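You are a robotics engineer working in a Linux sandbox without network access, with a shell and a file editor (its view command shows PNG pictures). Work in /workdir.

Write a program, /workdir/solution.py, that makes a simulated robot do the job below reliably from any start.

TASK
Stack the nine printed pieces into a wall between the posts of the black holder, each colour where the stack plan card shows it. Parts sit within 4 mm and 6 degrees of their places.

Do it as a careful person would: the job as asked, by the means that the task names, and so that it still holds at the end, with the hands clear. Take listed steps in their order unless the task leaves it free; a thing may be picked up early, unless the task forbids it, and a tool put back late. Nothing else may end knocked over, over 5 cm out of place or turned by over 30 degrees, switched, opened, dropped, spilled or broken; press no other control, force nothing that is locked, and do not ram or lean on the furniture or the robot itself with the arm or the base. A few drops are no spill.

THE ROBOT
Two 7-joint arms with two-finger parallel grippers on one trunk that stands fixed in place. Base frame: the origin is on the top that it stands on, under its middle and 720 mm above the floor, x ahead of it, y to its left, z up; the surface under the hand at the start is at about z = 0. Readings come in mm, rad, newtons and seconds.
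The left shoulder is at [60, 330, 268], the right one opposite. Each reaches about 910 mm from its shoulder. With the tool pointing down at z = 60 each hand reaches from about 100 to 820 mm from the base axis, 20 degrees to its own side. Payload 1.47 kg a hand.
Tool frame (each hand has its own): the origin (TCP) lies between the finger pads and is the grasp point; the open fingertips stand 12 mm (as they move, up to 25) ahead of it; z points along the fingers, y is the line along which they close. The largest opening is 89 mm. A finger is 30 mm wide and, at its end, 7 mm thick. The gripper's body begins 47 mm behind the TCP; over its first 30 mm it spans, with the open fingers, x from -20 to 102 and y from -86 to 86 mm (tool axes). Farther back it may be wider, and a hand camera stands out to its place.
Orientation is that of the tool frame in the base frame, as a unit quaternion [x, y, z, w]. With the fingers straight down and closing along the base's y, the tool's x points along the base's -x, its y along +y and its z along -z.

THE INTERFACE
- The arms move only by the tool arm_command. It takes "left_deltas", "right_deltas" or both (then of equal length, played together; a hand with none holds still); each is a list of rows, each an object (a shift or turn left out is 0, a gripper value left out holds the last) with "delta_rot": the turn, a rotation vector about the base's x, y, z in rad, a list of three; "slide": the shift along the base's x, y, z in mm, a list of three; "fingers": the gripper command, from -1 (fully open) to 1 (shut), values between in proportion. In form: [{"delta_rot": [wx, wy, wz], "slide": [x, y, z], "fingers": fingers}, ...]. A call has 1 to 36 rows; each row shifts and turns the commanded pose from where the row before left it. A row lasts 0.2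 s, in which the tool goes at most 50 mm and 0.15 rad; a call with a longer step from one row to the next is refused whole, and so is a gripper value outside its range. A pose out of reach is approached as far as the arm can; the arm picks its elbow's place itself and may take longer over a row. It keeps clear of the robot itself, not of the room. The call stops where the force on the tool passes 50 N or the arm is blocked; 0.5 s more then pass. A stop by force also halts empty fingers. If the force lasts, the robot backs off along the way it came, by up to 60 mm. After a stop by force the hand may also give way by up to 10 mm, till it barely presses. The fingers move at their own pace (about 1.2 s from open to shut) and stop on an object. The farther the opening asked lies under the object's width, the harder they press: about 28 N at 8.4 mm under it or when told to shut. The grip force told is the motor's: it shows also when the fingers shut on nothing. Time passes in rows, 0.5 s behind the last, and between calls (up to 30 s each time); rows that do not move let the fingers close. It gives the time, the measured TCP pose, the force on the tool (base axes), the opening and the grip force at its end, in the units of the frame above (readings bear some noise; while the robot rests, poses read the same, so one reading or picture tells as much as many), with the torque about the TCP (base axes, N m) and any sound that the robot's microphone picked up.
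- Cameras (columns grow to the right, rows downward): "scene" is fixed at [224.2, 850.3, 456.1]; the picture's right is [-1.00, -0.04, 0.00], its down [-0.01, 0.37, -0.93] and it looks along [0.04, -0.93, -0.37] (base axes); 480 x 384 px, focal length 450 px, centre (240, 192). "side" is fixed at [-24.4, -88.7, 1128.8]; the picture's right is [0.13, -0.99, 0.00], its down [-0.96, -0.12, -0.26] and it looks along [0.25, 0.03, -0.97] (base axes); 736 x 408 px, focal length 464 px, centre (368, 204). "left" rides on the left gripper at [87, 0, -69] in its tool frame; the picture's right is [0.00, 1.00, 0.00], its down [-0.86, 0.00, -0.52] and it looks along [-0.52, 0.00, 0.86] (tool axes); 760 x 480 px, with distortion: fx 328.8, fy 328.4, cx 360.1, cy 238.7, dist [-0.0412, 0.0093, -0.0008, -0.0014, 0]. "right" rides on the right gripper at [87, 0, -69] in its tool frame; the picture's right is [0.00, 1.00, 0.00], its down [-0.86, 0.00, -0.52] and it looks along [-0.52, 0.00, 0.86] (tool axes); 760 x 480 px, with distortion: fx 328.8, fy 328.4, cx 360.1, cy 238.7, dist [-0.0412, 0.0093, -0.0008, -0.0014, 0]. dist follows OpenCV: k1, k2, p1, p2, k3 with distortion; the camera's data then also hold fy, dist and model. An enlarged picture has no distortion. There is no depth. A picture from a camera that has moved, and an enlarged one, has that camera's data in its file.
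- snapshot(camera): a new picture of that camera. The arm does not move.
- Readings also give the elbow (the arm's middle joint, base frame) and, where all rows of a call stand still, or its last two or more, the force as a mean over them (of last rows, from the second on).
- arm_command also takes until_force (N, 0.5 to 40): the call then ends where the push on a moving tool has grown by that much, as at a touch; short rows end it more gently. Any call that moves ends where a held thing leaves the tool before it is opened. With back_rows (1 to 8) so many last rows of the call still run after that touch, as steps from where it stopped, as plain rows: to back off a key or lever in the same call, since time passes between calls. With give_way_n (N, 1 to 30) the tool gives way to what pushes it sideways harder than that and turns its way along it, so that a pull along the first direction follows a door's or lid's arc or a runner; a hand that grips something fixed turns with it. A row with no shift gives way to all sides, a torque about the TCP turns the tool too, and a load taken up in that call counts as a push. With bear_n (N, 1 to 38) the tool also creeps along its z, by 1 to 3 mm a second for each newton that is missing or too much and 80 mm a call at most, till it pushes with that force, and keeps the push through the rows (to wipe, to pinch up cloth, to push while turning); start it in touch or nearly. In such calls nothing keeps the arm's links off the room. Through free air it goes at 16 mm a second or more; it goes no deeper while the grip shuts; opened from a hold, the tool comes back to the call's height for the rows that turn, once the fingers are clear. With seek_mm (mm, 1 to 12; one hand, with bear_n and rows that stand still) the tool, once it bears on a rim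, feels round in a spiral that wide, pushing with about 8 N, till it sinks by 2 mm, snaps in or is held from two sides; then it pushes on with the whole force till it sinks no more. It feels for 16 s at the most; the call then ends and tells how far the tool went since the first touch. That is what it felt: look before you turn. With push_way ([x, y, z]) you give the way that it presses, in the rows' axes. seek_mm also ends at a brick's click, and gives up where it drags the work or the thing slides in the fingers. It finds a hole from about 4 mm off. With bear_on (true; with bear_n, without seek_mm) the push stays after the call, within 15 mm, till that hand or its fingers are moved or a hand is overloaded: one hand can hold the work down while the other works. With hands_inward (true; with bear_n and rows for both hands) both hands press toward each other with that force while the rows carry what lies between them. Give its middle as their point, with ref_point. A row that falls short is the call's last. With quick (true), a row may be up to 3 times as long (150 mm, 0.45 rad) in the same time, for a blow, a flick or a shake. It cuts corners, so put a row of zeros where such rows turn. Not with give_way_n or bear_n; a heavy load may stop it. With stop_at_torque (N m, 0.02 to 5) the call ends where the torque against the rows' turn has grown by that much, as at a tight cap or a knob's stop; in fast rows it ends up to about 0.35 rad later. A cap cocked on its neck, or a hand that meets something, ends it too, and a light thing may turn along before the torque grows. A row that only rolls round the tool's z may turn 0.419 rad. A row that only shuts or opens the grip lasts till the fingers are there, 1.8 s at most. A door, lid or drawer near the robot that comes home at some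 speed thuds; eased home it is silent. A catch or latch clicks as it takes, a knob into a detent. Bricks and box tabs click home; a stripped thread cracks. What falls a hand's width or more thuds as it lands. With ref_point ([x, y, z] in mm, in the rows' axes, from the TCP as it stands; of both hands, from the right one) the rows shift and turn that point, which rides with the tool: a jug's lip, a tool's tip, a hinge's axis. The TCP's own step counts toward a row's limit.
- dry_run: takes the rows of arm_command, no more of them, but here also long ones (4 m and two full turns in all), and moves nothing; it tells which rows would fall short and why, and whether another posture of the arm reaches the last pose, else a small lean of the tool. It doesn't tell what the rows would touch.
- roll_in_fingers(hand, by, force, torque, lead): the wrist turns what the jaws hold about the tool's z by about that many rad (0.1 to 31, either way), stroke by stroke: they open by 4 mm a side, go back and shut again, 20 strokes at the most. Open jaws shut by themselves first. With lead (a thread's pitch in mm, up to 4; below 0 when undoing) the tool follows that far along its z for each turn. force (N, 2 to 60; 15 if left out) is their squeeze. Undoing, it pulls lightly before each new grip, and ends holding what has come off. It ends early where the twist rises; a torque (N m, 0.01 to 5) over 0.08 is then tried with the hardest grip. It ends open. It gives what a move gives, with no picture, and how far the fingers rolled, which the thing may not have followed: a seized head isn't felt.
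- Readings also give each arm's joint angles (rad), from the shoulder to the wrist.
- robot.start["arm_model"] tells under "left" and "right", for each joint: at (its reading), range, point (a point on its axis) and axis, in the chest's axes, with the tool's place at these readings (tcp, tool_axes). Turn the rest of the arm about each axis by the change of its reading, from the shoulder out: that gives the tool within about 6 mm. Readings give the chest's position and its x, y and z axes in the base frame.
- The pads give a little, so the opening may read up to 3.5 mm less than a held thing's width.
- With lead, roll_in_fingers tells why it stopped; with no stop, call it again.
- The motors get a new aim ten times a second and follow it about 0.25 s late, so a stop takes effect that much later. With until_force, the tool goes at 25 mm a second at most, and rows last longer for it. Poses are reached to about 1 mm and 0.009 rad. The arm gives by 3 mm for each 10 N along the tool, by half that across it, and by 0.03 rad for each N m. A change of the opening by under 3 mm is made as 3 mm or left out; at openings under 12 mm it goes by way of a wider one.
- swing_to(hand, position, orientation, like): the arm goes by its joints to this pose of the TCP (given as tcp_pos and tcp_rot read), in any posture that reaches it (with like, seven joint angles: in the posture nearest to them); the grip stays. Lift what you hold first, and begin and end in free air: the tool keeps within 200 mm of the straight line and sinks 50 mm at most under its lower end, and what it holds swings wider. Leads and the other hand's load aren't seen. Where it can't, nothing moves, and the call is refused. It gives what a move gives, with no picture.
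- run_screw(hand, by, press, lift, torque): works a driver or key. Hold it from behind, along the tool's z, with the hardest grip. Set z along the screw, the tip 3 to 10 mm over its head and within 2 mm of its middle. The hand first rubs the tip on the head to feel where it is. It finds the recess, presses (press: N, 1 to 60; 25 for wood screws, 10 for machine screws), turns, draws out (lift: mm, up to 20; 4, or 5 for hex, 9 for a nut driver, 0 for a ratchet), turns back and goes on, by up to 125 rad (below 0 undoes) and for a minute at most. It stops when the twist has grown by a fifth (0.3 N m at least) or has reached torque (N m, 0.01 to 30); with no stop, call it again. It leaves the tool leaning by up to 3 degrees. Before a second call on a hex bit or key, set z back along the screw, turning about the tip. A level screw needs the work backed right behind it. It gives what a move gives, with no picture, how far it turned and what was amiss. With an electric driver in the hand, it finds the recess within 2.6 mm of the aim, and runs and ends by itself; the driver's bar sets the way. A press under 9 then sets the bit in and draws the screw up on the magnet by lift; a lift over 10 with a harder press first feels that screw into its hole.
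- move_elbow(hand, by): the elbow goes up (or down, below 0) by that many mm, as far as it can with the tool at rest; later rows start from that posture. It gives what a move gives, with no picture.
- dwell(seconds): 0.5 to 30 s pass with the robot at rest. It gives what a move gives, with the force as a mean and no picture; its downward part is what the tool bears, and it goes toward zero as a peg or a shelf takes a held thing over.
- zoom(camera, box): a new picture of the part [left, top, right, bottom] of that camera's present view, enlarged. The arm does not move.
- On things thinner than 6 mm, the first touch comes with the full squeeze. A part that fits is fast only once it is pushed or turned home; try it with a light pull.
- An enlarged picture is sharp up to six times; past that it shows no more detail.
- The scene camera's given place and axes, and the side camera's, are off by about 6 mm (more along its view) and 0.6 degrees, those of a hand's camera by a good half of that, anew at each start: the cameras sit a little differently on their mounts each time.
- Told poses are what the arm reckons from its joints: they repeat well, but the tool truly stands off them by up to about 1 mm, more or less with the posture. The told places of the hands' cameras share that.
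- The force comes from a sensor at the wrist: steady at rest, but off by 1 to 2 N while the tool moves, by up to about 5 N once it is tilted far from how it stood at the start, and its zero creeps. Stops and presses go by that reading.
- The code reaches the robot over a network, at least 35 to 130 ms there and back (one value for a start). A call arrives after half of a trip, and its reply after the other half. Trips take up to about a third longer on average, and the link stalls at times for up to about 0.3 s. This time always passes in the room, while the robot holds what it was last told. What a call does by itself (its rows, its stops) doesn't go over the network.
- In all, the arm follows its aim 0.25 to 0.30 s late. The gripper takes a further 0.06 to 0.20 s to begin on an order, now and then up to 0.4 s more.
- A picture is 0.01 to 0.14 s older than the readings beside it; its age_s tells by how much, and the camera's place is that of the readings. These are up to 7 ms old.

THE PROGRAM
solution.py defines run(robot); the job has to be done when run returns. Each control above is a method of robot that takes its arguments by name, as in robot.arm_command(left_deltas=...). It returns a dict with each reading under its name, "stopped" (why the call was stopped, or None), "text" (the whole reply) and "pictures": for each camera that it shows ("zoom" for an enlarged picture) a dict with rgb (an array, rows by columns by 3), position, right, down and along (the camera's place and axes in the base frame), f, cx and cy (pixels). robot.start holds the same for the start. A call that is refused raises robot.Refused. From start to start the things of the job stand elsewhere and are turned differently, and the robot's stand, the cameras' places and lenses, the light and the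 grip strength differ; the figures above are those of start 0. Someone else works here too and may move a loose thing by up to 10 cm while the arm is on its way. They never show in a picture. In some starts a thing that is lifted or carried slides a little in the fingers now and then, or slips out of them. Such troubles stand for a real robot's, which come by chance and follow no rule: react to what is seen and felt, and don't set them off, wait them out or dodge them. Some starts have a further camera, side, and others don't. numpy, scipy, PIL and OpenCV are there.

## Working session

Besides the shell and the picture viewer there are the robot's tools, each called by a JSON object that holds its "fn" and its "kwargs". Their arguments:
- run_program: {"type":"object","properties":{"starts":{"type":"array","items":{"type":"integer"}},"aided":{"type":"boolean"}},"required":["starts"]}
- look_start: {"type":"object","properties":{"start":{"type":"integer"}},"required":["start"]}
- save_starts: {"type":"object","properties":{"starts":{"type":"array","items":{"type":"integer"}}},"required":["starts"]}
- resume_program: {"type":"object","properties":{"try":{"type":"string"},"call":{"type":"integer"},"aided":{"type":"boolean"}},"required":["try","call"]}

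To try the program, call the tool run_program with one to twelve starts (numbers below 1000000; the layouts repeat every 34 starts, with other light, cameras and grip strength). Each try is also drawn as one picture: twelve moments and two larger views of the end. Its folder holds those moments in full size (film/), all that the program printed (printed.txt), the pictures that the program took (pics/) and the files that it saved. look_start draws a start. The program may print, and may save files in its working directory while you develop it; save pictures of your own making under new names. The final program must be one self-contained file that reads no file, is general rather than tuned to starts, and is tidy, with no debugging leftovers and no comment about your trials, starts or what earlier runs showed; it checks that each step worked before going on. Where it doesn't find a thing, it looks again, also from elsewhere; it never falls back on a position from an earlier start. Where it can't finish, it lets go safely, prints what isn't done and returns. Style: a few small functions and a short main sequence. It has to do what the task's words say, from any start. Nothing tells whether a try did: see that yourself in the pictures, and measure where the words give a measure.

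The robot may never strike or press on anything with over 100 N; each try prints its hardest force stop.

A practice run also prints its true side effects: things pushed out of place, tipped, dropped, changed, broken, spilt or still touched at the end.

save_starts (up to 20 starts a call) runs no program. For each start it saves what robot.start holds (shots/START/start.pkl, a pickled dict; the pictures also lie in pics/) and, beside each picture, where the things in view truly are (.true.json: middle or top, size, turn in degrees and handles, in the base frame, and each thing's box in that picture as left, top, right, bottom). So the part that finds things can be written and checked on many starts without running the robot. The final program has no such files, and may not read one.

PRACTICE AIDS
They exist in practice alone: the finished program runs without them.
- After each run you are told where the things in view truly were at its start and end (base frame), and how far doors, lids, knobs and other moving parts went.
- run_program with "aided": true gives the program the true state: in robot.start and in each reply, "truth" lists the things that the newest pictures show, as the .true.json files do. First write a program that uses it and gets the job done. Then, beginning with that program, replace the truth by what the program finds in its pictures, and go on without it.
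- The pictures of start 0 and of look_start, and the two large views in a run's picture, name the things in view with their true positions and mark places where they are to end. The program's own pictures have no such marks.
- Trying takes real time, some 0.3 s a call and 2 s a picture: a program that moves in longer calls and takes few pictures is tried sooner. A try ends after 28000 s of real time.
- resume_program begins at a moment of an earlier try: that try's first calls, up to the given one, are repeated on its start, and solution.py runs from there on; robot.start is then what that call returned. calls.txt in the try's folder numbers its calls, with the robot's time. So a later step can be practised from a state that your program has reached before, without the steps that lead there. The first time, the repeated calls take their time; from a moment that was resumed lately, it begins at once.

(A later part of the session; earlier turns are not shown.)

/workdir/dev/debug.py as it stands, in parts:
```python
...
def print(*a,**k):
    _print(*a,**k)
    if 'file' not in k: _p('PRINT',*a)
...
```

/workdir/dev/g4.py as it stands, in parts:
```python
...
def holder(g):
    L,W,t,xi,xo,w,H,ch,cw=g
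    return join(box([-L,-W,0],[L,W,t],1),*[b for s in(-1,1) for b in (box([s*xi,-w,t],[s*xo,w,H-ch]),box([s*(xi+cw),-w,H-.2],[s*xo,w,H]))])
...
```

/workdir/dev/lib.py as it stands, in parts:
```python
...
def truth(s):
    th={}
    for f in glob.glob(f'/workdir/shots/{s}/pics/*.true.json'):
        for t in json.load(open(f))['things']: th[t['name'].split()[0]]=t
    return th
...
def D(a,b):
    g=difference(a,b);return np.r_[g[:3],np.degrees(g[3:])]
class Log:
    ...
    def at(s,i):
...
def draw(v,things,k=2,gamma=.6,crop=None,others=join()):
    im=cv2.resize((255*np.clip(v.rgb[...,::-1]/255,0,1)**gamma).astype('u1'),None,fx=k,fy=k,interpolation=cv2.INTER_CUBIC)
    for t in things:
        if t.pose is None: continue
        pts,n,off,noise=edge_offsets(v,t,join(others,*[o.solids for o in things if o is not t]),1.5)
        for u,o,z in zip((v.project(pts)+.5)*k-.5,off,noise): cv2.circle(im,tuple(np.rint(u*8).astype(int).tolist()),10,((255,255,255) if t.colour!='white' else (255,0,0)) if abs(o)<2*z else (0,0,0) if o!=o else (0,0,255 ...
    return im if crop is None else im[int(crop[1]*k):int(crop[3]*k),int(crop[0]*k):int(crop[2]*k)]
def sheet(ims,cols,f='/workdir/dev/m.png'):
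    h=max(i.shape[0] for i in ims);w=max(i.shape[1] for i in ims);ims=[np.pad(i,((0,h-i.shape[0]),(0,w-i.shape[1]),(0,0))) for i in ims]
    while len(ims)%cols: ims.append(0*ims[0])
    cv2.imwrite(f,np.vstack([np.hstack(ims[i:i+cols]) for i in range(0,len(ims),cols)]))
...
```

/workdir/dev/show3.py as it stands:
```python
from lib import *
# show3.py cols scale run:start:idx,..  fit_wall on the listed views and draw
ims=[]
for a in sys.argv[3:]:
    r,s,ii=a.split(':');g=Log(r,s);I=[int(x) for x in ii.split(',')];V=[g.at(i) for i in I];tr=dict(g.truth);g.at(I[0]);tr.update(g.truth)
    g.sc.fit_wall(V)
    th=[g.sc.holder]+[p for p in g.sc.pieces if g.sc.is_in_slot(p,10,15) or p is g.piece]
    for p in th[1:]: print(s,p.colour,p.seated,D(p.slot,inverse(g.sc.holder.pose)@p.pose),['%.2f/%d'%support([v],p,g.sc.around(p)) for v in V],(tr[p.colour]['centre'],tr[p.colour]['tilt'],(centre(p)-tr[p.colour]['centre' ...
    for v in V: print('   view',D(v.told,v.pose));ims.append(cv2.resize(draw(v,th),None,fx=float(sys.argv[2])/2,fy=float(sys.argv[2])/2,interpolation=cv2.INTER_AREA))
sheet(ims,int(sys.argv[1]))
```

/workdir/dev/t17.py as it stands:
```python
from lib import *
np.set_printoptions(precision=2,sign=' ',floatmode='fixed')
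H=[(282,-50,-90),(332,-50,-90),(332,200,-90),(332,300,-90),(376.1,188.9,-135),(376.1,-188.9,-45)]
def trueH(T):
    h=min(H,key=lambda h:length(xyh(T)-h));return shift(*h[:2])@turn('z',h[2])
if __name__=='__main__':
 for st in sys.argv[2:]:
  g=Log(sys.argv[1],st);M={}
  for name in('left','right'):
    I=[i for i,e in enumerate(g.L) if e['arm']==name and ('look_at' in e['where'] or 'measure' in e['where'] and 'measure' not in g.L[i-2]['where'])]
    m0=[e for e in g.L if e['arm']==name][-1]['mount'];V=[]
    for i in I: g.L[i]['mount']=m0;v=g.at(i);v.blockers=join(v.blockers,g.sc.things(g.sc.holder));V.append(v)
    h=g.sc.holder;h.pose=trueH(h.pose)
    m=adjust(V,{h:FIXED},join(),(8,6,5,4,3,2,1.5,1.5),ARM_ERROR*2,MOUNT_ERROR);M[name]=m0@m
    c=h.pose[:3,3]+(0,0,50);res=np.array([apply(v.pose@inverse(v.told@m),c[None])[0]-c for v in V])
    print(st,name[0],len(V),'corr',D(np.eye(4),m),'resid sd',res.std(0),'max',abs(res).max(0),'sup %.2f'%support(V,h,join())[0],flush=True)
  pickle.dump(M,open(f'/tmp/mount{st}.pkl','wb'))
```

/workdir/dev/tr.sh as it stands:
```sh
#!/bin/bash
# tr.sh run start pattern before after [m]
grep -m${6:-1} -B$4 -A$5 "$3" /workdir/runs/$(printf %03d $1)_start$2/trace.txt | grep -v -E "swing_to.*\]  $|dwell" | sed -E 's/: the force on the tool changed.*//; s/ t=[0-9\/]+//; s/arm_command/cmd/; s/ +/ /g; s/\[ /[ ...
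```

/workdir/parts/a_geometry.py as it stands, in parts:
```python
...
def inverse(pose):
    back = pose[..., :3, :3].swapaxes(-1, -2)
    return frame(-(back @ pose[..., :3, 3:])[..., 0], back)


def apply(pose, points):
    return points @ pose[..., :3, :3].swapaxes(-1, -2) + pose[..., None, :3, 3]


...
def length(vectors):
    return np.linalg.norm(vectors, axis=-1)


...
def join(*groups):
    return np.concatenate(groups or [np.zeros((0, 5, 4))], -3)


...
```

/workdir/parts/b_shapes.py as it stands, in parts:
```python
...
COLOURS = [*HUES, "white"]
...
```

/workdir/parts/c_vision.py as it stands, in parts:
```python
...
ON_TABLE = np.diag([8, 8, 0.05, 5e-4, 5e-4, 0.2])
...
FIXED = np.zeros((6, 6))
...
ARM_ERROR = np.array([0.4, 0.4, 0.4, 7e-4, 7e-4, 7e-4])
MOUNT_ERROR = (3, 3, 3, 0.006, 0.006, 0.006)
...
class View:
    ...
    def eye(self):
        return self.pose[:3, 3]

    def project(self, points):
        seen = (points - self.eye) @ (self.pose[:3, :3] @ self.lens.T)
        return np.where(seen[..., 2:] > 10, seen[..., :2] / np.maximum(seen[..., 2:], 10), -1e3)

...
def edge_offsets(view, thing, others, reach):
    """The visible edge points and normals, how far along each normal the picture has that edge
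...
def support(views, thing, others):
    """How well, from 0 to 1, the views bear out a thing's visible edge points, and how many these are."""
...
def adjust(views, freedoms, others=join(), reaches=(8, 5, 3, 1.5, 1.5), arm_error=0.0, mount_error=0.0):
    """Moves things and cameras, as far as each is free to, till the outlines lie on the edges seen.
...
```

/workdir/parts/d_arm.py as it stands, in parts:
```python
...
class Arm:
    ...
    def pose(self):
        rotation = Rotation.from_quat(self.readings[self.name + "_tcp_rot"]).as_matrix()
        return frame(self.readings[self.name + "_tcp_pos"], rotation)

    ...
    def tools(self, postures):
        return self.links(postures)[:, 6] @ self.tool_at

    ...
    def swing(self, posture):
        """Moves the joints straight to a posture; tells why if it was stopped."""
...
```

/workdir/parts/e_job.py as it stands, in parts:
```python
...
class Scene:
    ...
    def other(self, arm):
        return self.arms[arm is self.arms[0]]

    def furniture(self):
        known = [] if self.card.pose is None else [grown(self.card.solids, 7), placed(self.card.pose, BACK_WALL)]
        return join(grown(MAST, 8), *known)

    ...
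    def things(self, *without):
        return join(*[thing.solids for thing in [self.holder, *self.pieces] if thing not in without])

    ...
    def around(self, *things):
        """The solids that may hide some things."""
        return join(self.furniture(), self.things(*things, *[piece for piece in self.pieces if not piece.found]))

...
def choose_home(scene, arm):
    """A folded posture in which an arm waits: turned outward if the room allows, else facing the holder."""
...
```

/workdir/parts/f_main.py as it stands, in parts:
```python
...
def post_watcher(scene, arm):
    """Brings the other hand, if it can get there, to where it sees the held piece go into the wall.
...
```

```bash
cd /workdir/dev; cat > t18.py <<'E'
from t17 import *
g=Log(13,sys.argv[1]);ims=[]
for name in('left','right'):
    I=[i for i,e in enumerate(g.L) if e['arm']==name and ('look_at' in e['where'] or 'measure' in e['where'] and 'measure' not in g.L[i-2]['where'])]
    m0=[e for e in g.L if e['arm']==name][-1]['mount']
    for i in I:
        g.L[i]['mount']=m0;v=g.at(i);v.blockers=join(v.blockers,g.sc.things(g.sc.holder))
        h=g.sc.holder;h.pose=trueH(h.pose);s0=support([v],h,join())
        adjust([v],{h:FIXED},join(),(8,6,5,4,3,2,1.5,1.5),ARM_ERROR*2);c=h.pose[:3,3]+(0,0,50);r=apply(v.pose@inverse(v.told),c[None])[0]-c
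        s1=support([v],h,join())
        if length(r)>1.5 or s1[0]<.85: print(name[0],i,g.L[i]['where'][-18:],v.eye.round(),'%.2f/%d %.2f/%d'%(s0+s1),r)
        if str(i) in sys.argv[2:]: ims.append(draw(v,[h],2))
if ims: sheet(ims,1)
E
python t18.py 1036 20 35; python t18.py 1040
```

```text
l 2 /calibrate/look_at [ 280.00  149.00  272.00] 0.43/201 0.92/199 [ 2.03 -0.17  0.16]
l 3 /calibrate/look_at [221.00 -51.00 333.00] 0.23/204 0.99/205 [ 2.42  0.13  0.13]
l 4 /calibrate/look_at [ 305.00 -251.00  246.00] 0.48/205 0.85/205 [ 2.06  0.18 -0.23]
l 19 _wall/measure_wall [ 224.00 -104.00  143.00] 0.40/47 0.97/48 [ 2.11 -0.16  0.69]
l 27 spect_wall/look_at [ 65.00 -59.00 338.00] 0.54/204 0.99/204 [ 2.03 -0.18  0.05]
l 28 spect_wall/look_at [427.00 -65.00 369.00] 0.41/223 0.85/223 [ 2.55 -0.60 -0.16]
l 34 _wall/measure_wall [225.00 -93.00 211.00] 0.25/82 0.98/82 [ 2.75  0.63  0.24]
l 48 _wall/measure_wall [ 520.00   68.00  245.00] 0.49/168 0.84/168 [ 2.05 -0.95  3.71]
l 65 _wall/measure_wall [516.00 -34.00 274.00] 0.41/101 0.87/107 [ 2.07 -0.83 -0.61]
l 74 _wall/measure_wall [525.00 -90.00 260.00] 0.54/95 0.80/98 [ 0.03 -1.14 -0.56]
l 93 _wall/measure_wall [ 485.00 -167.00  403.00] 0.52/184 0.66/184 [ 0.69 -0.55  0.78]
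l 105 _wall/measure_wall [ 224.00 -104.00  271.00] 0.15/56 1.00/56 [ 1.92 -0.26  0.60]
l 119 _wall/measure_wall [504.00 -97.00 341.00] 0.53/95 0.70/98 [-0.25 -1.09 -0.36]
l 132 _wall/measure_wall [ 525.00  154.00  290.00] 0.47/166 0.77/166 [ 2.33 -0.90  3.88]
l 138 spect_wall/look_at [422.00 -12.00 365.00] 0.43/162 0.93/162 [ 3.13 -0.57  0.46]
l 141 _wall/measure_wall [ 564.00  149.00  290.00] 0.54/168 0.91/168 [ 2.99 -0.57  0.76]
l 159 _wall/measure_wall [223.00 -77.00 247.00] 0.37/67 0.99/68 [ 1.83 -0.84  0.41]
l 167 spect_wall/look_at [ 19.00 -76.00 274.00] 0.58/144 0.98/144 [ 2.21  0.16  0.16]
l 168 spect_wall/look_at [405.00 -66.00 367.00] 0.36/138 0.98/138 [ 2.85 -0.46  0.05]
r 0 learn_plan/look_at [ 338.00    4.00  393.00] 0.00/0 0.00/0 [-0.00  0.00  0.00]
r 5 /calibrate/look_at [ 255.00  164.00  244.00] 0.74/201 0.99/201 [-0.78  1.48 -0.47]
r 20 _wall/measure_wall [525.00 -18.00 249.00] 0.61/184 0.76/183 [ 1.82  1.23  2.19]
r 35 _wall/measure_wall [527.00 -99.00 259.00] 0.34/183 0.76/182 [ 1.10  1.34  3.66]
r 47 _wall/measure_wall [ 227.00 -126.00  193.00] 0.31/54 1.00/54 [ 1.61  0.01  0.53]
r 73 _wall/measure_wall [ 227.00 -220.00  245.00] 0.39/80 0.97/81 [ 1.86 -0.62  0.03]
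r 106 _wall/measure_wall [513.00 -66.00 328.00] 0.59/174 0.68/174 [ 1.91  0.99  1.68]
r 118 _wall/measure_wall [219.00 -54.00 248.00] 0.85/59 0.95/59 [-0.30  1.47 -0.35]
r 131 _wall/measure_wall [228.00 -51.00 247.00] 0.20/66 0.98/67 [ 1.47 -0.62  0.13]
r 137 spect_wall/look_at [-221.00 -301.00  208.00] 0.54/200 0.97/200 [-1.79 -1.17 -2.73]
r 160 _wall/measure_wall [524.00 -29.00 320.00] 0.64/149 0.67/149 [-0.40  1.55 -0.82]
l 0 /calibrate/look_at [ 500.00  348.00  265.00] 0.65/185 0.98/184 [-0.01 -1.55  0.18]
l 1 /calibrate/look_at [ 275.00  271.00  315.00] 0.46/205 0.96/202 [-0.10 -2.04 -0.08]
l 2 /calibrate/look_at [ 254.00  110.00  313.00] 0.35/191 0.98/191 [ 0.02 -2.18 -0.08]
l 45 _wall/measure_wall [ 404.00  304.00  194.00] 0.10/57 1.00/57 [ 0.98 -1.00  0.65]
l 88 _wall/measure_wall [ 448.00  347.00  220.00] 0.24/48 1.00/48 [ 1.08 -1.04  0.36]
l 101 _wall/measure_wall [ 332.00  232.00  252.00] 0.27/59 0.98/65 [ 0.70 -1.41  0.25]
l 118 _wall/measure_wall [ 333.00  227.00  250.00] 0.17/64 0.99/68 [-0.34 -2.65 -0.33]
l 135 _wall/measure_wall [ 462.00  360.00  246.00] 0.42/63 0.99/62 [ 0.58 -1.58  0.29]
l 143 spect_wall/look_at [ 219.00  394.00  263.00] 0.61/139 0.98/141 [ 0.01 -1.85  0.22]
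r 16 _wall/measure_wall [506.00 -36.00 271.00] 0.53/151 0.83/151 [-0.79 -1.54  0.65]
r 29 _wall/measure_wall [471.00 -27.00 279.00] 0.67/175 0.81/175 [-0.38  0.57  4.27]
r 59 _wall/measure_wall [ 373.00 -151.00  245.00] 0.68/190 0.68/183 [-0.61  0.31  1.35]
r 76 _wall/measure_wall [ 438.00 -129.00  358.00] 0.53/170 0.86/170 [-0.68 -0.85  4.57]
r 102 _wall/measure_wall [430.00 -67.00 381.00] 0.38/176 0.82/176 [-1.15 -0.77  4.52]
r 119 _wall/measure_wall [479.00 -23.00 224.00] 0.51/163 0.72/164 [-0.55 -0.58  2.26]
r 136 _wall/measure_wall [531.00  -7.00 279.00] 0.57/78 0.71/78 [-0.43  0.95  1.20]
r 144 spect_wall/look_at [ 477.00   94.00  355.00] 0.61/139 0.93/139 [-0.41 -1.62 -0.00]
```

```bash
cd /workdir/dev; cat > t19.py <<'E'
from t17 import *
ims=[]
for st,i in((1036,35),(1040,76)):
    g=Log(13,st);v=g.at(i);print({k:x for k,x in g.pic.items() if k!='rgb'},v.size)
    print(D(np.eye(4),inverse(g.arm.pose@g.arm.camera)@v.told@inverse(g.arm.mount)))
    h=g.sc.holder;h.pose=trueH(h.pose);v.blockers=join(v.blockers,g.sc.things(h))
    ims.append(draw(v,[h],2))
sheet(ims,1)
E
python t19.py; grep -m3 zoom ../runs/013_start1036/calls.txt
```

```text
{'position': array([ 527.50, -101.10,  253.40]), 'right': array([ 0.42, -0.68, -0.60]), 'down': array([-0.41, -0.74,  0.54]), 'along': array([-0.81,  0.02, -0.59]), 'f': 435.5, 'cx': 409.5, 'cy': 301.3, 'age_s': 0.047} [ 760  479]
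[-0.05 -0.05  0.26  0.10 -0.14 -0.11]
{'position': array([ 441.70, -130.60,  357.50]), 'right': array([ 0.43, -0.43, -0.79]), 'down': array([-0.87, -0.45, -0.22]), 'along': array([-0.26,  0.78, -0.57]), 'f': 587.5, 'cx': 318.7, 'cy': 262.5, 'age_s': 0.094} [ 760  479]
[ 0.04  0.09  0.22  0.09 -0.15 -0.14]
83 167.8 s zoom
89 182.6 s zoom
96 196.7 s zoom
```

View /workdir/dev/m.png

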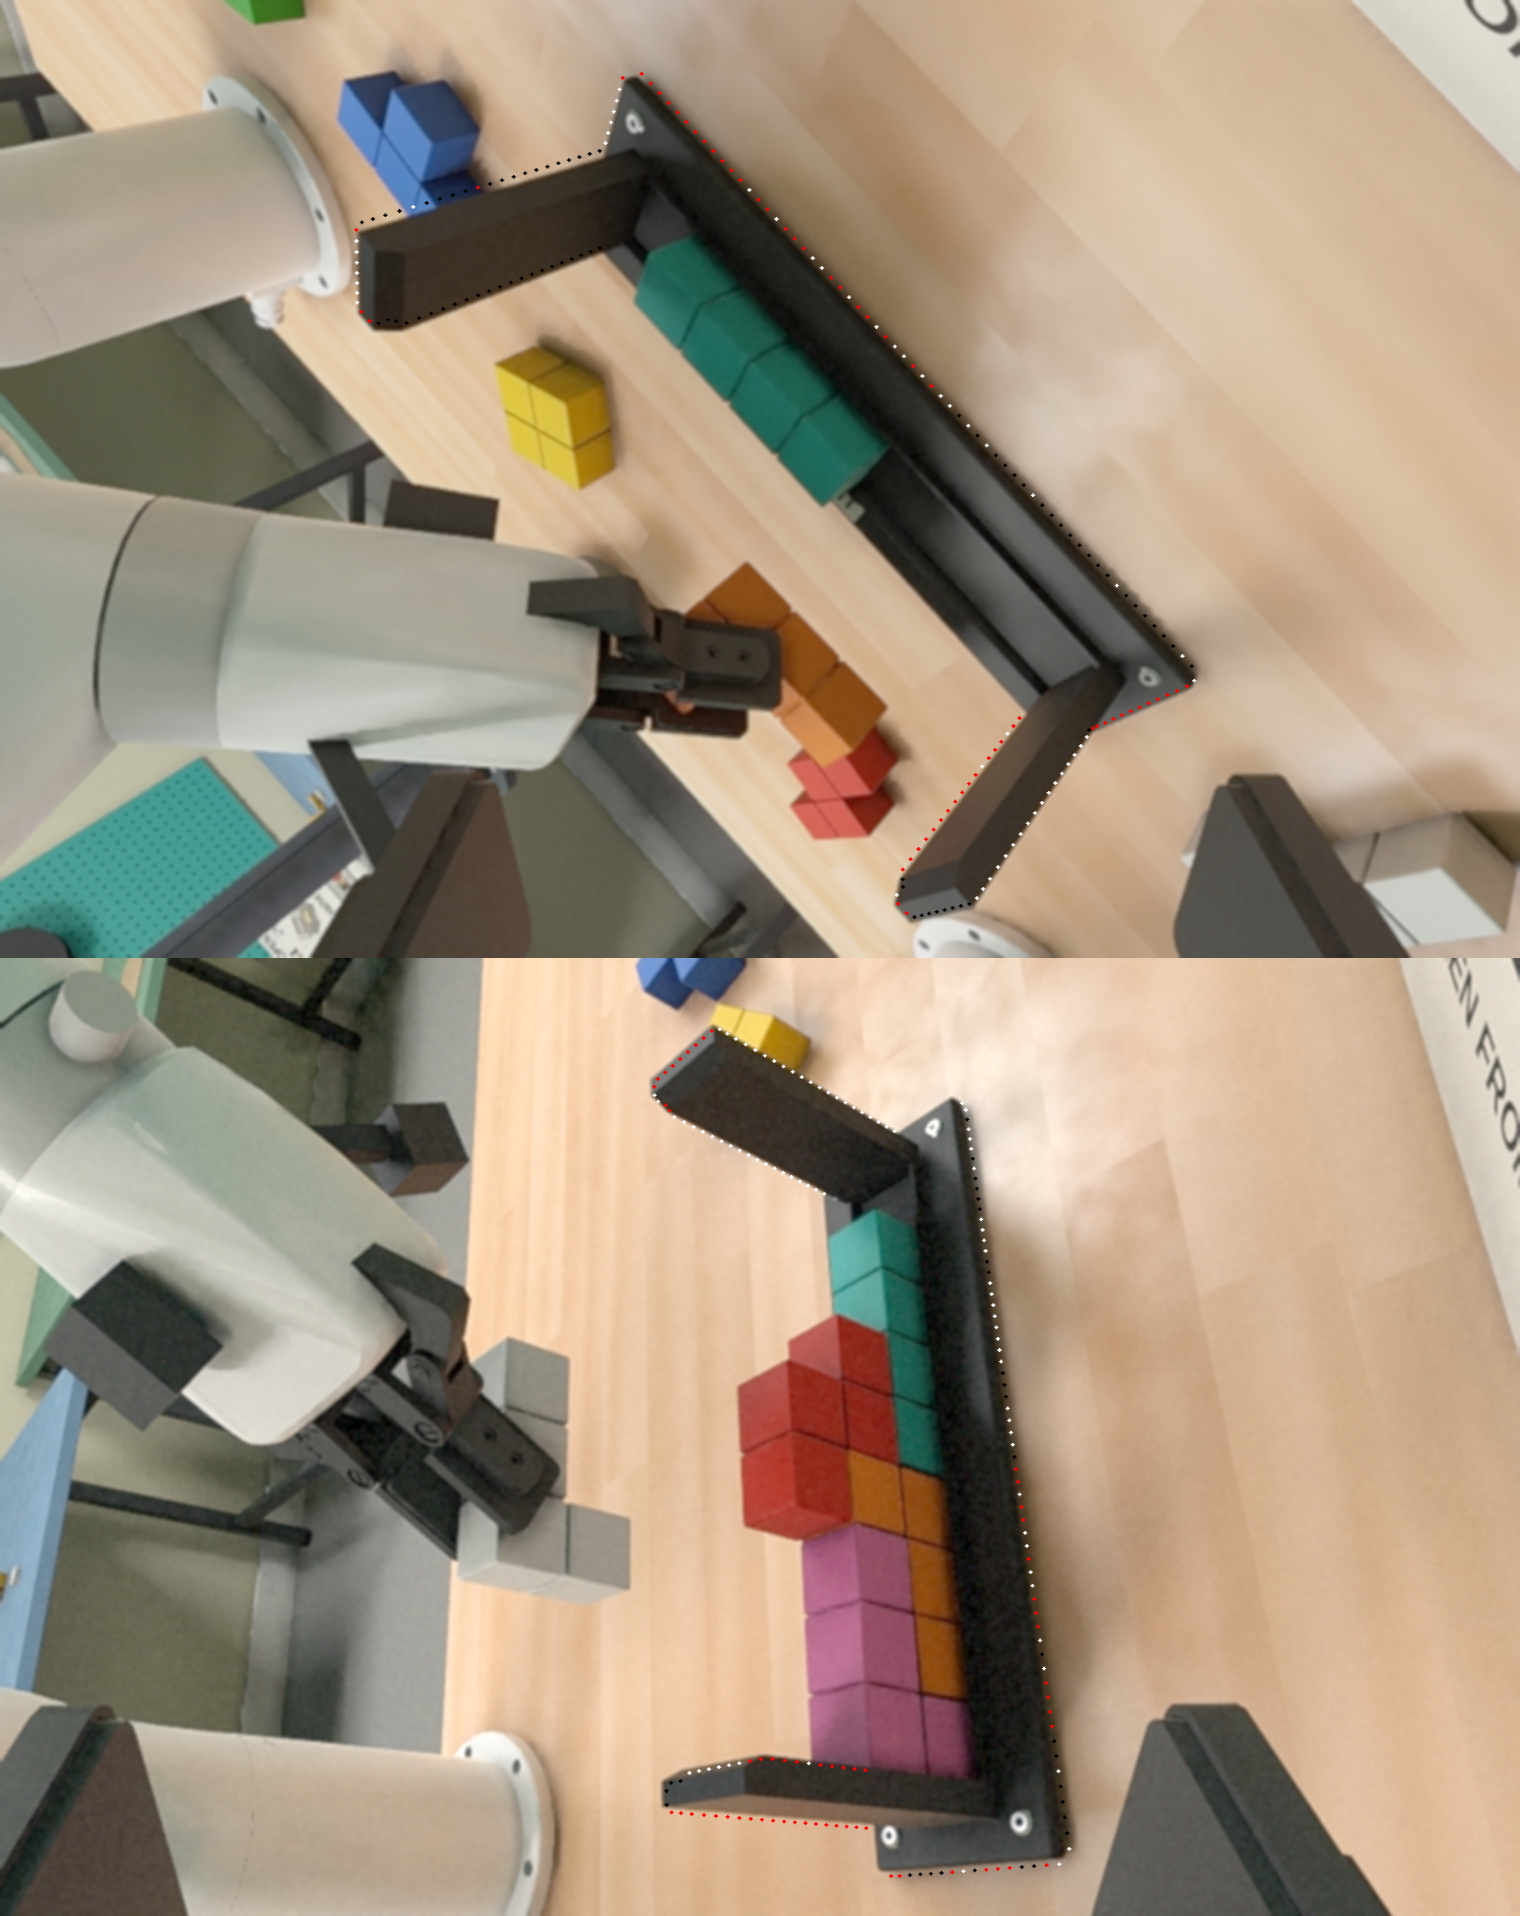

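```bash
cd /workdir/dev; cat > t19.py <<'E'
from t17 import *
ims=[]
for st,i,cr in((1036,35,(430,180,620,370)),(1040,76,(400,60,590,250)),(1036,26,(60,150,250,340))):
    g=Log(13,st);v=g.at(i)
    h=g.sc.holder;h.pose=trueH(h.pose);v.blockers=join(v.blockers,g.sc.things(h))
    im=draw(v,[],3);p,n,o,z=edge_offsets(v,h,join(),5)
    for P,c in((p,(255,255,255)),((p+n*o[:,None])[o==o],(0,0,255))):
        for u in (v.project(P)+.5)*3-.5: cv2.circle(im,tuple(np.rint(u).astype(int).tolist()),1,c,-1)
    ims.append(im[cr[1]*3:cr[3]*3,cr[0]*3:cr[2]*3])
sheet(ims,3)
E
python t19.py
```

```text
(no output)
```

View /workdir/dev/m.png

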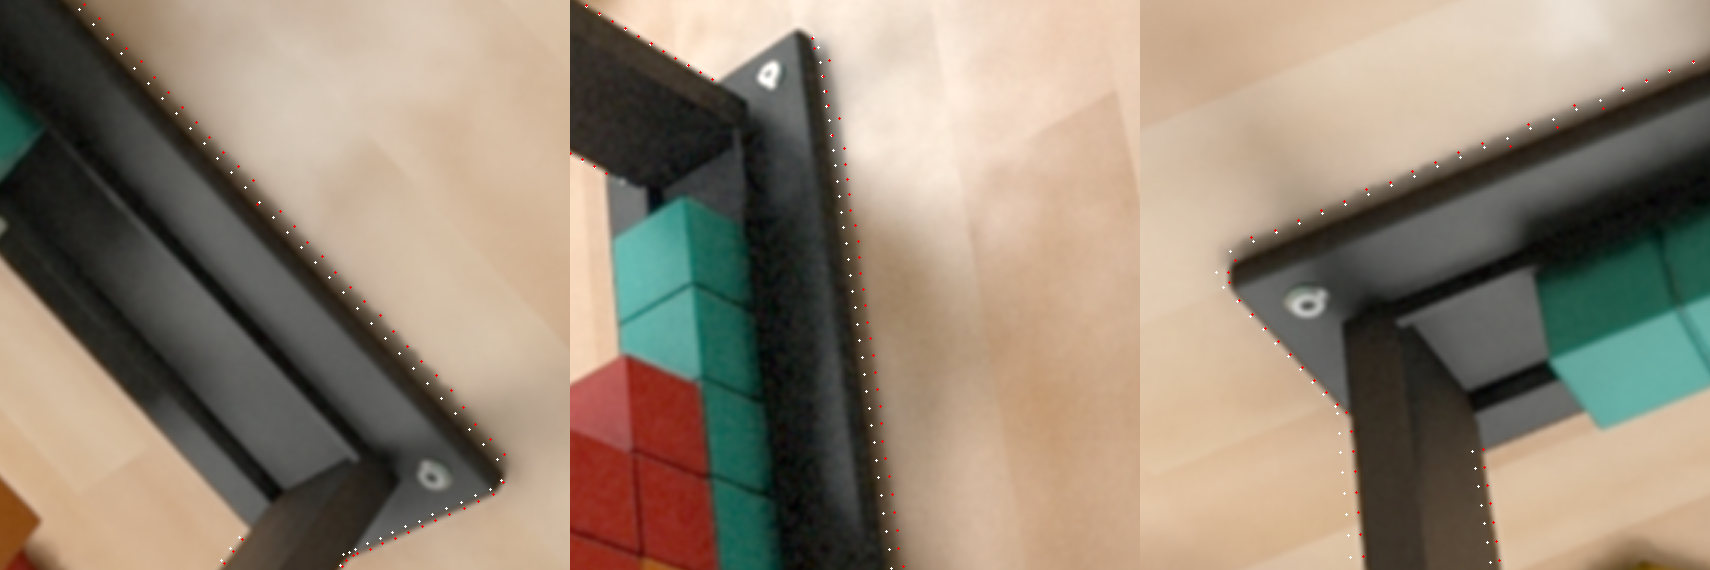

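```bash
cd /workdir/dev; cat > t20.py <<'E'
from t17 import *
import lib
# offline recalibration, then per-view holder residuals
_eo=edge_offsets;MODE=int(sys.argv[1])
def eo(view,thing,others,reach):
    if thing.colour!='black' or MODE==0: return _eo(view,thing,others,reach)
    r=_eo(view,thing,others,reach);k=r[0][:,2]>4
    return tuple(x[k] for x in r)
lib.edge_offsets=eo
def recal(g,name):
    I=[i for i,e in enumerate(g.L) if e['arm']==name and 'calibrate' in e['where']][-3:];V=[g.at(i) for i in I];g.at(I[-1]+1);sc=g.sc
    th=[sc.holder]+[p for p in sc.pieces if p.found and support(V,p,join())[1]>30]
    m=adjust(V,dict.fromkeys(th,ON_TABLE),sc.furniture(),(12,9,6,4,3,2,1.5,1.5),ARM_ERROR,MOUNT_ERROR)
    return m,sc.holder.pose,support(V,sc.holder,sc.around(sc.holder))[0]
if __name__=='__main__':
 for st in sys.argv[2:]:
  g=Log(13,st);out={}
  for name in('left','right'):
    m,Hh,s=out[name]=recal(g,name);res=[];S=[]
    for i in [i for i,e in enumerate(g.L) if e['arm']==name and ('inspect' in e['where'] or 'measure' in e['where'] and 'measure' not in g.L[i-2]['where'])]:
        g.L[i]['mount']=m;v=g.at(i);h=g.sc.holder;h.pose=Hh;o=g.sc.things(h)
        adjust([v],{h:FIXED},o,(8,6,5,4,3,2,1.5,1.5),ARM_ERROR*2);c=Hh[:3,3]+(0,0,50);res.append(apply(v.pose@inverse(v.told),c[None])[0]-c);S.append(support([v],h,o)[0])
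    res=np.array(res);print(st,name[0],'H',D(trueH(Hh),Hh)[[0,1,5]],'%.2f'%s,'mean',res.mean(0),'sd',res.std(0),'max %.1f sup %.2f %.2f'%(length(res).max(),np.mean(S),min(S)),flush=True)
  pickle.dump(out,open(f'/tmp/cal{st}.pkl','wb'))
E
(python t20.py 1 1032 1033 1035 1036 1037 1038 & python t20.py 1 1039 1040 1041 1042 1043 1044; wait) | sort
```

```text
1032 l H [ 2.18 -0.03  0.08] 0.89 mean [ 0.22 -0.06  0.02] sd [ 0.27  0.40  0.32] max 1.4 sup 0.95 0.56
1032 r H [ 0.43 -0.46 -0.06] 0.87 mean [ 0.18 -0.53 -0.39] sd [ 0.26  0.37  0.32] max 1.2 sup 0.98 0.96
1033 l H [ 0.54  0.63 -0.17] 0.92 mean [-0.34  0.25 -0.36] sd [ 0.62  0.38  0.58] max 2.9 sup 0.97 0.92
1033 r H [ 0.42  0.26 -0.19] 0.97 mean [ 0.32 -0.01  0.15] sd [ 0.22  0.29  0.18] max 0.8 sup 0.97 0.95
1035 l H [ 1.89 -1.36 -0.01] 0.94 mean [ 0.37  0.03 -0.17] sd [ 0.57  0.75  0.31] max 1.8 sup 0.97 0.94
1035 r H [ 0.50  0.15  0.02] 0.94 mean [ 0.49 -0.15  0.04] sd [ 0.50  0.26  0.38] max 1.2 sup 0.98 0.95
1036 l H [-2.27 -0.30 -0.11] 0.89 mean [ 0.41 -0.56 -0.04] sd [ 0.37  0.34  0.27] max 1.5 sup 0.97 0.91
1036 r H [ 0.27 -0.61  0.03] 0.95 mean [ 1.19 -0.09 -0.71] sd [ 0.97  0.72  0.83] max 3.1 sup 0.96 0.92
1037 l H [ 1.10  0.98 -0.04] 0.96 mean [ 0.68 -0.09 -0.44] sd [ 0.64  0.40  0.39] max 1.8 sup 0.96 0.91
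1037 r H [ 0.21 -0.27  0.06] 0.97 mean [ 0.29 -0.27 -0.14] sd [ 0.42  0.32  0.33] max 1.3 sup 0.95 0.76
1038 l H [-1.19 -0.05  0.10] 0.97 mean [ 0.16  0.20 -0.05] sd [ 0.19  0.35  0.25] max 1.1 sup 0.96 0.86
1038 r H [-0.21  0.15  0.02] 0.96 mean [-0.26  0.30 -0.43] sd [ 0.77  0.66  0.46] max 1.8 sup 0.95 0.87
1039 l H [-0.11 -0.89  0.03] 0.97 mean [ 0.12  0.02 -0.36] sd [ 0.33  0.25  0.32] max 1.0 sup 0.96 0.87
1039 r H [-0.38 -0.32 -0.10] 0.97 mean [-0.08 -0.17 -0.32] sd [ 0.36  0.47  0.27] max 1.5 sup 0.97 0.93
1040 l H [-0.04  1.96 -0.01] 0.96 mean [ 0.24 -0.13 -0.08] sd [ 0.31  0.30  0.19] max 0.9 sup 0.98 0.92
1040 r H [ 0.58  0.85 -0.29] 0.96 mean [ 0.42 -0.78 -0.60] sd [ 0.28  0.25  0.41] max 1.7 sup 0.97 0.96
1041 l H [ 0.78  1.48  0.18] 0.90 mean [ 0.36  0.31 -0.13] sd [ 0.31  0.47  0.21] max 1.1 sup 0.97 0.93
1041 r H [ 0.18  0.56  0.14] 0.97 mean [ 0.55 -0.00 -0.08] sd [ 0.32  0.28  0.36] max 1.2 sup 0.96 0.91
1042 l H [-0.45  0.56  0.05] 0.97 mean [ 0.13 -0.02 -0.01] sd [ 0.18  0.14  0.27] max 0.7 sup 0.97 0.89
1042 r H [ 0.48  1.10  0.12] 0.97 mean [ 0.10  0.53 -0.16] sd [ 1.04  0.58  0.86] max 2.5 sup 0.96 0.84
1043 l H [ 1.21  0.94 -0.09] 0.97 mean [ 0.12  0.26 -0.19] sd [ 0.29  0.43  0.28] max 1.2 sup 0.97 0.91
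1043 r H [ 0.06 -0.05 -0.01] 0.97 mean [-0.23 -0.19  0.13] sd [ 0.38  0.28  0.31] max 1.0 sup 0.97 0.89
1044 l H [-0.12 -0.83  0.06] 0.90 mean [ 0.07 -0.10  0.03] sd [ 0.31  0.22  0.30] max 0.9 sup 0.97 0.92
1044 r H [ 0.16  0.26  0.06] 0.96 mean [ 0.01 -0.21  0.06] sd [ 0.34  0.26  0.37] max 0.9 sup 0.98 0.94
```

```bash
cd /workdir/dev; cat > t21.py <<'E'
from lib import *
for d in sorted(glob.glob('/workdir/runs/%s_start*'%sys.argv[1])):
    L=pickle.load(open(d+'/log.pkl','rb'));s=int(d.split('start')[1]);th=truth(s%34);first={}
    for i,e in enumerate(L):
        for t in e['truth'] or []: first.setdefault(t['name'].split()[0],(i,t))
    print(s,[(c,i,th[c]['centre'],t['centre']) for c,(i,t) in first.items() if c in th and 'centre' in t and length(np.array(t['centre'])-th[c]['centre'])>2],[c for c in COLOURS if c not in th],set(first)-set(COLOURS))
E
python t21.py '01[123]'
```

```text
0 [] [] {'stack'}
1 [] [] {'stack'}
10 [] [] {'stack'}
11 [] [] {'stack'}
2 [] [] {'stack'}
3 [] [] {'stack', 'filament'}
4 [] [] {'stack'}
5 [] [] {'stack', 'tape'}
6 [] [] {'stack'}
7 [] [] {'stack', 'tape'}
8 [] [] {'stack'}
9 [] [] {'stack', 'filament'}
11 [] [] {'stack'}
14 [] [] {'stack', 'tape'}
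1032 [] [] {'stack'}
1033 [] [] {'stack', 'filament'}
1035 [] [] {'stack'}
1036 [] [] {'stack'}
1037 [] [] {'stack'}
1038 [] [] {'stack'}
1039 [] [] {'stack'}
1040 [] [] {'stack'}
1041 [] [] {'stack'}
1042 [] [] {'stack', 'filament'}
1043 [] [] {'stack'}
1044 [] [] {'stack'}
```

```bash
cd /workdir; dev/tr.sh 13 1036 "met something" 12 1;  dev/tr.sh 13 1036 "wall has changed" 5 0; dev/tr.sh 13 1038 "slid too" 22 0;  dev/tr.sh 13 1041 "slid too" 22 0
```

```text
 #260 pic 65 zoom set_in_wall/measure_wall
 wall tea 0.70/41 ora 0.81/186 red 0.90/237
 HOLD True [2.56 0.07 -1.68 0.19 0.59 0.02] 0.88 185
 wall tea 0.69/40 ora 0.83/178 red 0.91/240
 MEASURE 2 slot off [-10.37 -60. 108.06 -0.04 0.44 -0.07] vs truth [0.14 -0.29 0.71]
 #261 right cmd w=27.1 F=[0. -0.5 0. ]  slide [-0.01 -2.19 -2.02] err [0.41 0.39 0.22 -0.04 0.04 -0.07]
 #262 right cmd w=27.1 F=[0. -0.9 -0.2]  slide [59.59 -0.37 -10.22] err [-0.19 0.07 -0.28 -0.04 0.04 -0.07]
 entry [0.4 0. ]
 #263 right cmd w=27.1 F=[-0.1 0.2 0. ] stopped in row 3 (right hand) slide [0.19 -8.47 0.28] err [-0.69 2.47 -0.78 0.04 0.12 -0.07]
PRINT Trying again: the pink piece met something above the wall
 #264 right cmd w=27.1 F=[-0.1 -0.9 -0.2]  slide [0.19 -8.47 0.28] err [-0.69 2.47 -0.78 0.04 0.12 -0.07]
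 #535 pic 131 snapshot set_in_wall/measure_wall
 #536 pic 132 zoom set_in_wall/measure_wall
 wall tea 0.87/129 ora 0.92/51 red 0.82/126 pin 0.92/78 whi 0.99/154 gre 0.85/265 yel 0.92/128
 HOLD True [1.9 0.87 -0.33 -0. -0.59 -0.28] 0.90 159
 wall tea 0.88/129 ora 0.93/51 red 0.83/126 pin 0.91/78 whi 0.99/154 gre 0.86/263 yel? 0.95/128
PRINT Trying again: the wall has changed
 slide [0.11 -0.34 -1.45] err [-0.21 0.04 0.15 0.23 0.16 -0.35]
 #267 left cmd w=27.2 F=[-0.4 -0.2 0.5] stopped in row 3 (left hand) slide [0.22 -0.04 -5.15] err [0.08 -0.06 4.85 0.23 0. -0.35]
 #269 pic 68 snapshot set_in_wall/measure_wall
 #270 pic 69 zoom set_in_wall/measure_wall
 wall tea 0.88/80 ora 0.95/44 red 0.95/97 pin? 0.96/16
 SLIP True [-3.55 -0.47 -2.28 -0.04 -4.72 -0.03] 0.67 21
 wall tea 0.88/80 ora 0.93/42 red 0.96/97 pin? 0.68/24
 MEASURE 2 slot off [-4.39 0.34 1.79 -0.22 1.57 -0.32] vs truth [-4.57 -1.01 0.58]
 entry [0. 0.]
 #271 left cmd w=27.2 F=[0.1 0.9 -0.1] stopped in row 2 (left hand) slide [-0.39 -4.76 3.19] err [-1.21 5.06 -3.09 0.67 -0.01 0.41]
 #272 left cmd w=27.2 F=[-0.1 0.8 -0.4] stopped in row 2 (left hand) slide [1.21 -5.06 0.3 ] err [-0.21 4.86 -1. 0.51 0.15 0. ]
 #274 pic 70 snapshot set_in_wall/measure_wall
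 #275 pic 71 zoom set_in_wall/measure_wall
 wall tea 0.88/80 ora 0.97/43 red 0.95/95 pin? 0.63/28
 SLIP True [0.93 -0.18 5.89 0.01 12.13 0. ] 0.71 21
 wall tea 0.89/80 ora 0.97/42 red 0.95/95 pin? 0.94/16
 MEASURE 2 slot off [-1.58 -0.05 -0.93 -0.14 -5.66 -0.22] vs truth [-1.85 -0.4 -2.99]
PRINT Trying again: the pink piece has slid too far in the fingers
 #483 pic 120 snapshot set_in_wall/measure_wall
 #484 pic 121 zoom set_in_wall/measure_wall
 wall tea 0.93/67 ora 0.93/48 red 0.95/63 pin 0.97/55 whi 0.98/163 gre 0.89/161 yel 0.98/111
 HOLD True [0.16 -0.56 -0.21 0.19 -0.23 0.01] 0.88 165
 wall tea 0.93/67 ora 0.93/48 red 0.96/63 pin 0.97/55 whi 0.98/162 gre 0.88/161 yel 0.98/111
 MEASURE 2 slot off [0.57 -1.01 96.59 -0.22 -0.2 0.02] vs truth [-0.89 -0.11 0.21]
 entry [0. 0.]
 #485 right cmd w=27.6 F=[0.3 -0.6 -0.2]  slide [0.92 0.5 2.96] err [-0.62 0.8 -0.36 -0.21 0.22 0.02]
 #486 right cmd w=27.6 F=[-0.1 -0.9 1.2]  slide [0.66 -0.79 -97.23] err [-0.66 -0.21 -1.47 0.04 0.14 -0.06]
 #487 right cmd w=27.6 F=[0.2 -0.3 0. ]  slide [0.66 0.21 0.47] err [-0.66 -0.11 -0.37 0.04 0.14 -0.06]
 #488 right cmd w=27.6 F=[0.2 -0.3 0.4] stopped in row 3 (right hand) slide [0.66 0.11 -4.63] err [-0.46 0.09 4.53 0.04 0.14 -0.06]
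 #490 pic 122 snapshot set_in_wall/measure_wall
 #491 pic 123 zoom set_in_wall/measure_wall
 wall tea 0.93/33 ora 0.96/48 red 0.93/63 pin 0.98/55 whi 0.98/117 gre 0.84/16 yel 0.97/111 pur? 0.95/20
 SLIP True [4.04 0.03 2.81 -0.04 12.73 -0. ] 0.72 23
 wall tea 0.82/36 ora 0.96/48 red 0.94/63 pin 0.98/55 whi 0.98/117 gre 0.87/16 yel 0.97/111 pur? 0.71/24
 MEASURE 2 slot off [-3.89 -0.17 -2.14 -0.04 13.3 -0.01] vs truth [-4.55 -0.24 -4.15]
PRINT Trying again: the purple piece has slid too far in the fingers
```

```bash
cd /workdir/dev; python show3.py 4 0.56 13:1038:68,69 13:1041:122,123 13:1038:92,93 13:1043:132,133 >/dev/null
cat > t22.py <<'E'
from lib import *
import lib
_v=viewpoint
def vp(scene,arm,targets,sides,obst,**k):
    t=time.time();c,q=_v(scene,arm,targets,sides,obst,**k);p=apply(inverse(scene.holder.pose),(arm.tools(q[None])[0]@arm.camera)[None,:3,3])[0]-(0,0,80)
    print('   cost %.1f'%c,p.round(),'%+d'%np.degrees(np.arcsin(p[1]/length(p))),'%.1fs'%(time.time()-t),end='');return c,q
lib.viewpoint=vp
for st,i in((1032,91),(1032,143),(1037,102),(1038,92),(1040,88),(1043,132),(1044,87),(1035,129),(1038,62),(1041,118)):
    g=Log(13,st);print(st,i,end='')
    for k in range(3):
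        g.at(i);sc=g.sc;w=sc.other(g.arm);w.home=choose_home(sc,w);w.swing(w.home);w.readings[w.name+'_gripper_width']=88.8
        post_watcher(sc,g.arm);print(' |',end='')
    print()
E
python t22.py
```

```text
1032 91   cost 12.5 [-221.  -84.  405.] -10 0.3s |   cost 12.5 [-200.    8.  357.] +1 0.3s |   cost 13.1 [-254.  218.  191.] +34 0.3s |
1032 143   cost 11.3 [111.  19. 374.] +2 0.3s |   cost 12.3 [172. -78. 341.] -11 0.3s |   cost 11.9 [119.   6. 388.] +0 0.3s |
1037 102   cost 11.7 [ 46.  -4. 475.] +0 0.3s |   cost 11.0 [ 14.   1. 388.] +0 0.3s |   cost 12.2 [ 68. -12. 437.] -1 0.3s |
1038 92   cost 15.4 [195.  75. 318.] +11 0.3s |   cost 15.6 [187.  14. 368.] +1 0.3s |   cost 15.7 [210. 269. 149.] +46 0.3s |
1040 88   cost 12.3 [ 71. -30. 446.] -3 0.3s |   cost 11.2 [215. 213. 209.] +35 0.3s |   cost 11.3 [ 72.   3. 463.] +0 0.4s |
1043 132   cost 11.8 [112.  19. 374.] +2 0.6s |   cost 12.2 [160.  26. 299.] +4 0.4s |   cost 12.2 [119.   6. 388.] +0 0.3s |
1044 87   cost 11.7 [ 74. -13. 439.] -1 0.4s |   cost 11.7 [ 60. -44. 394.] -6 0.4s |   cost 12.1 [ 68. -12. 437.] -1 0.4s |
1035 129   cost 11.3 [112.  19. 374.] +2 0.4s |   cost 12.3 [172. -79. 342.] -11 0.4s |   cost 11.9 [119.   6. 388.] +0 0.4s |
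1038 62   cost 16.1 [197. 265. 100.] +50 0.4s |   cost 17.1 [259. 233. 207.] +35 0.4s |   cost 15.9 [183. 268. 141.] +49 0.3s |
1041 118   cost 15.9 [-220.  234.  194.] +38 0.3s |   cost 16.3 [-314. -427.  172.] -49 0.3s |   cost 16.5 [-233.  192.  249.] +29 0.3s |
```

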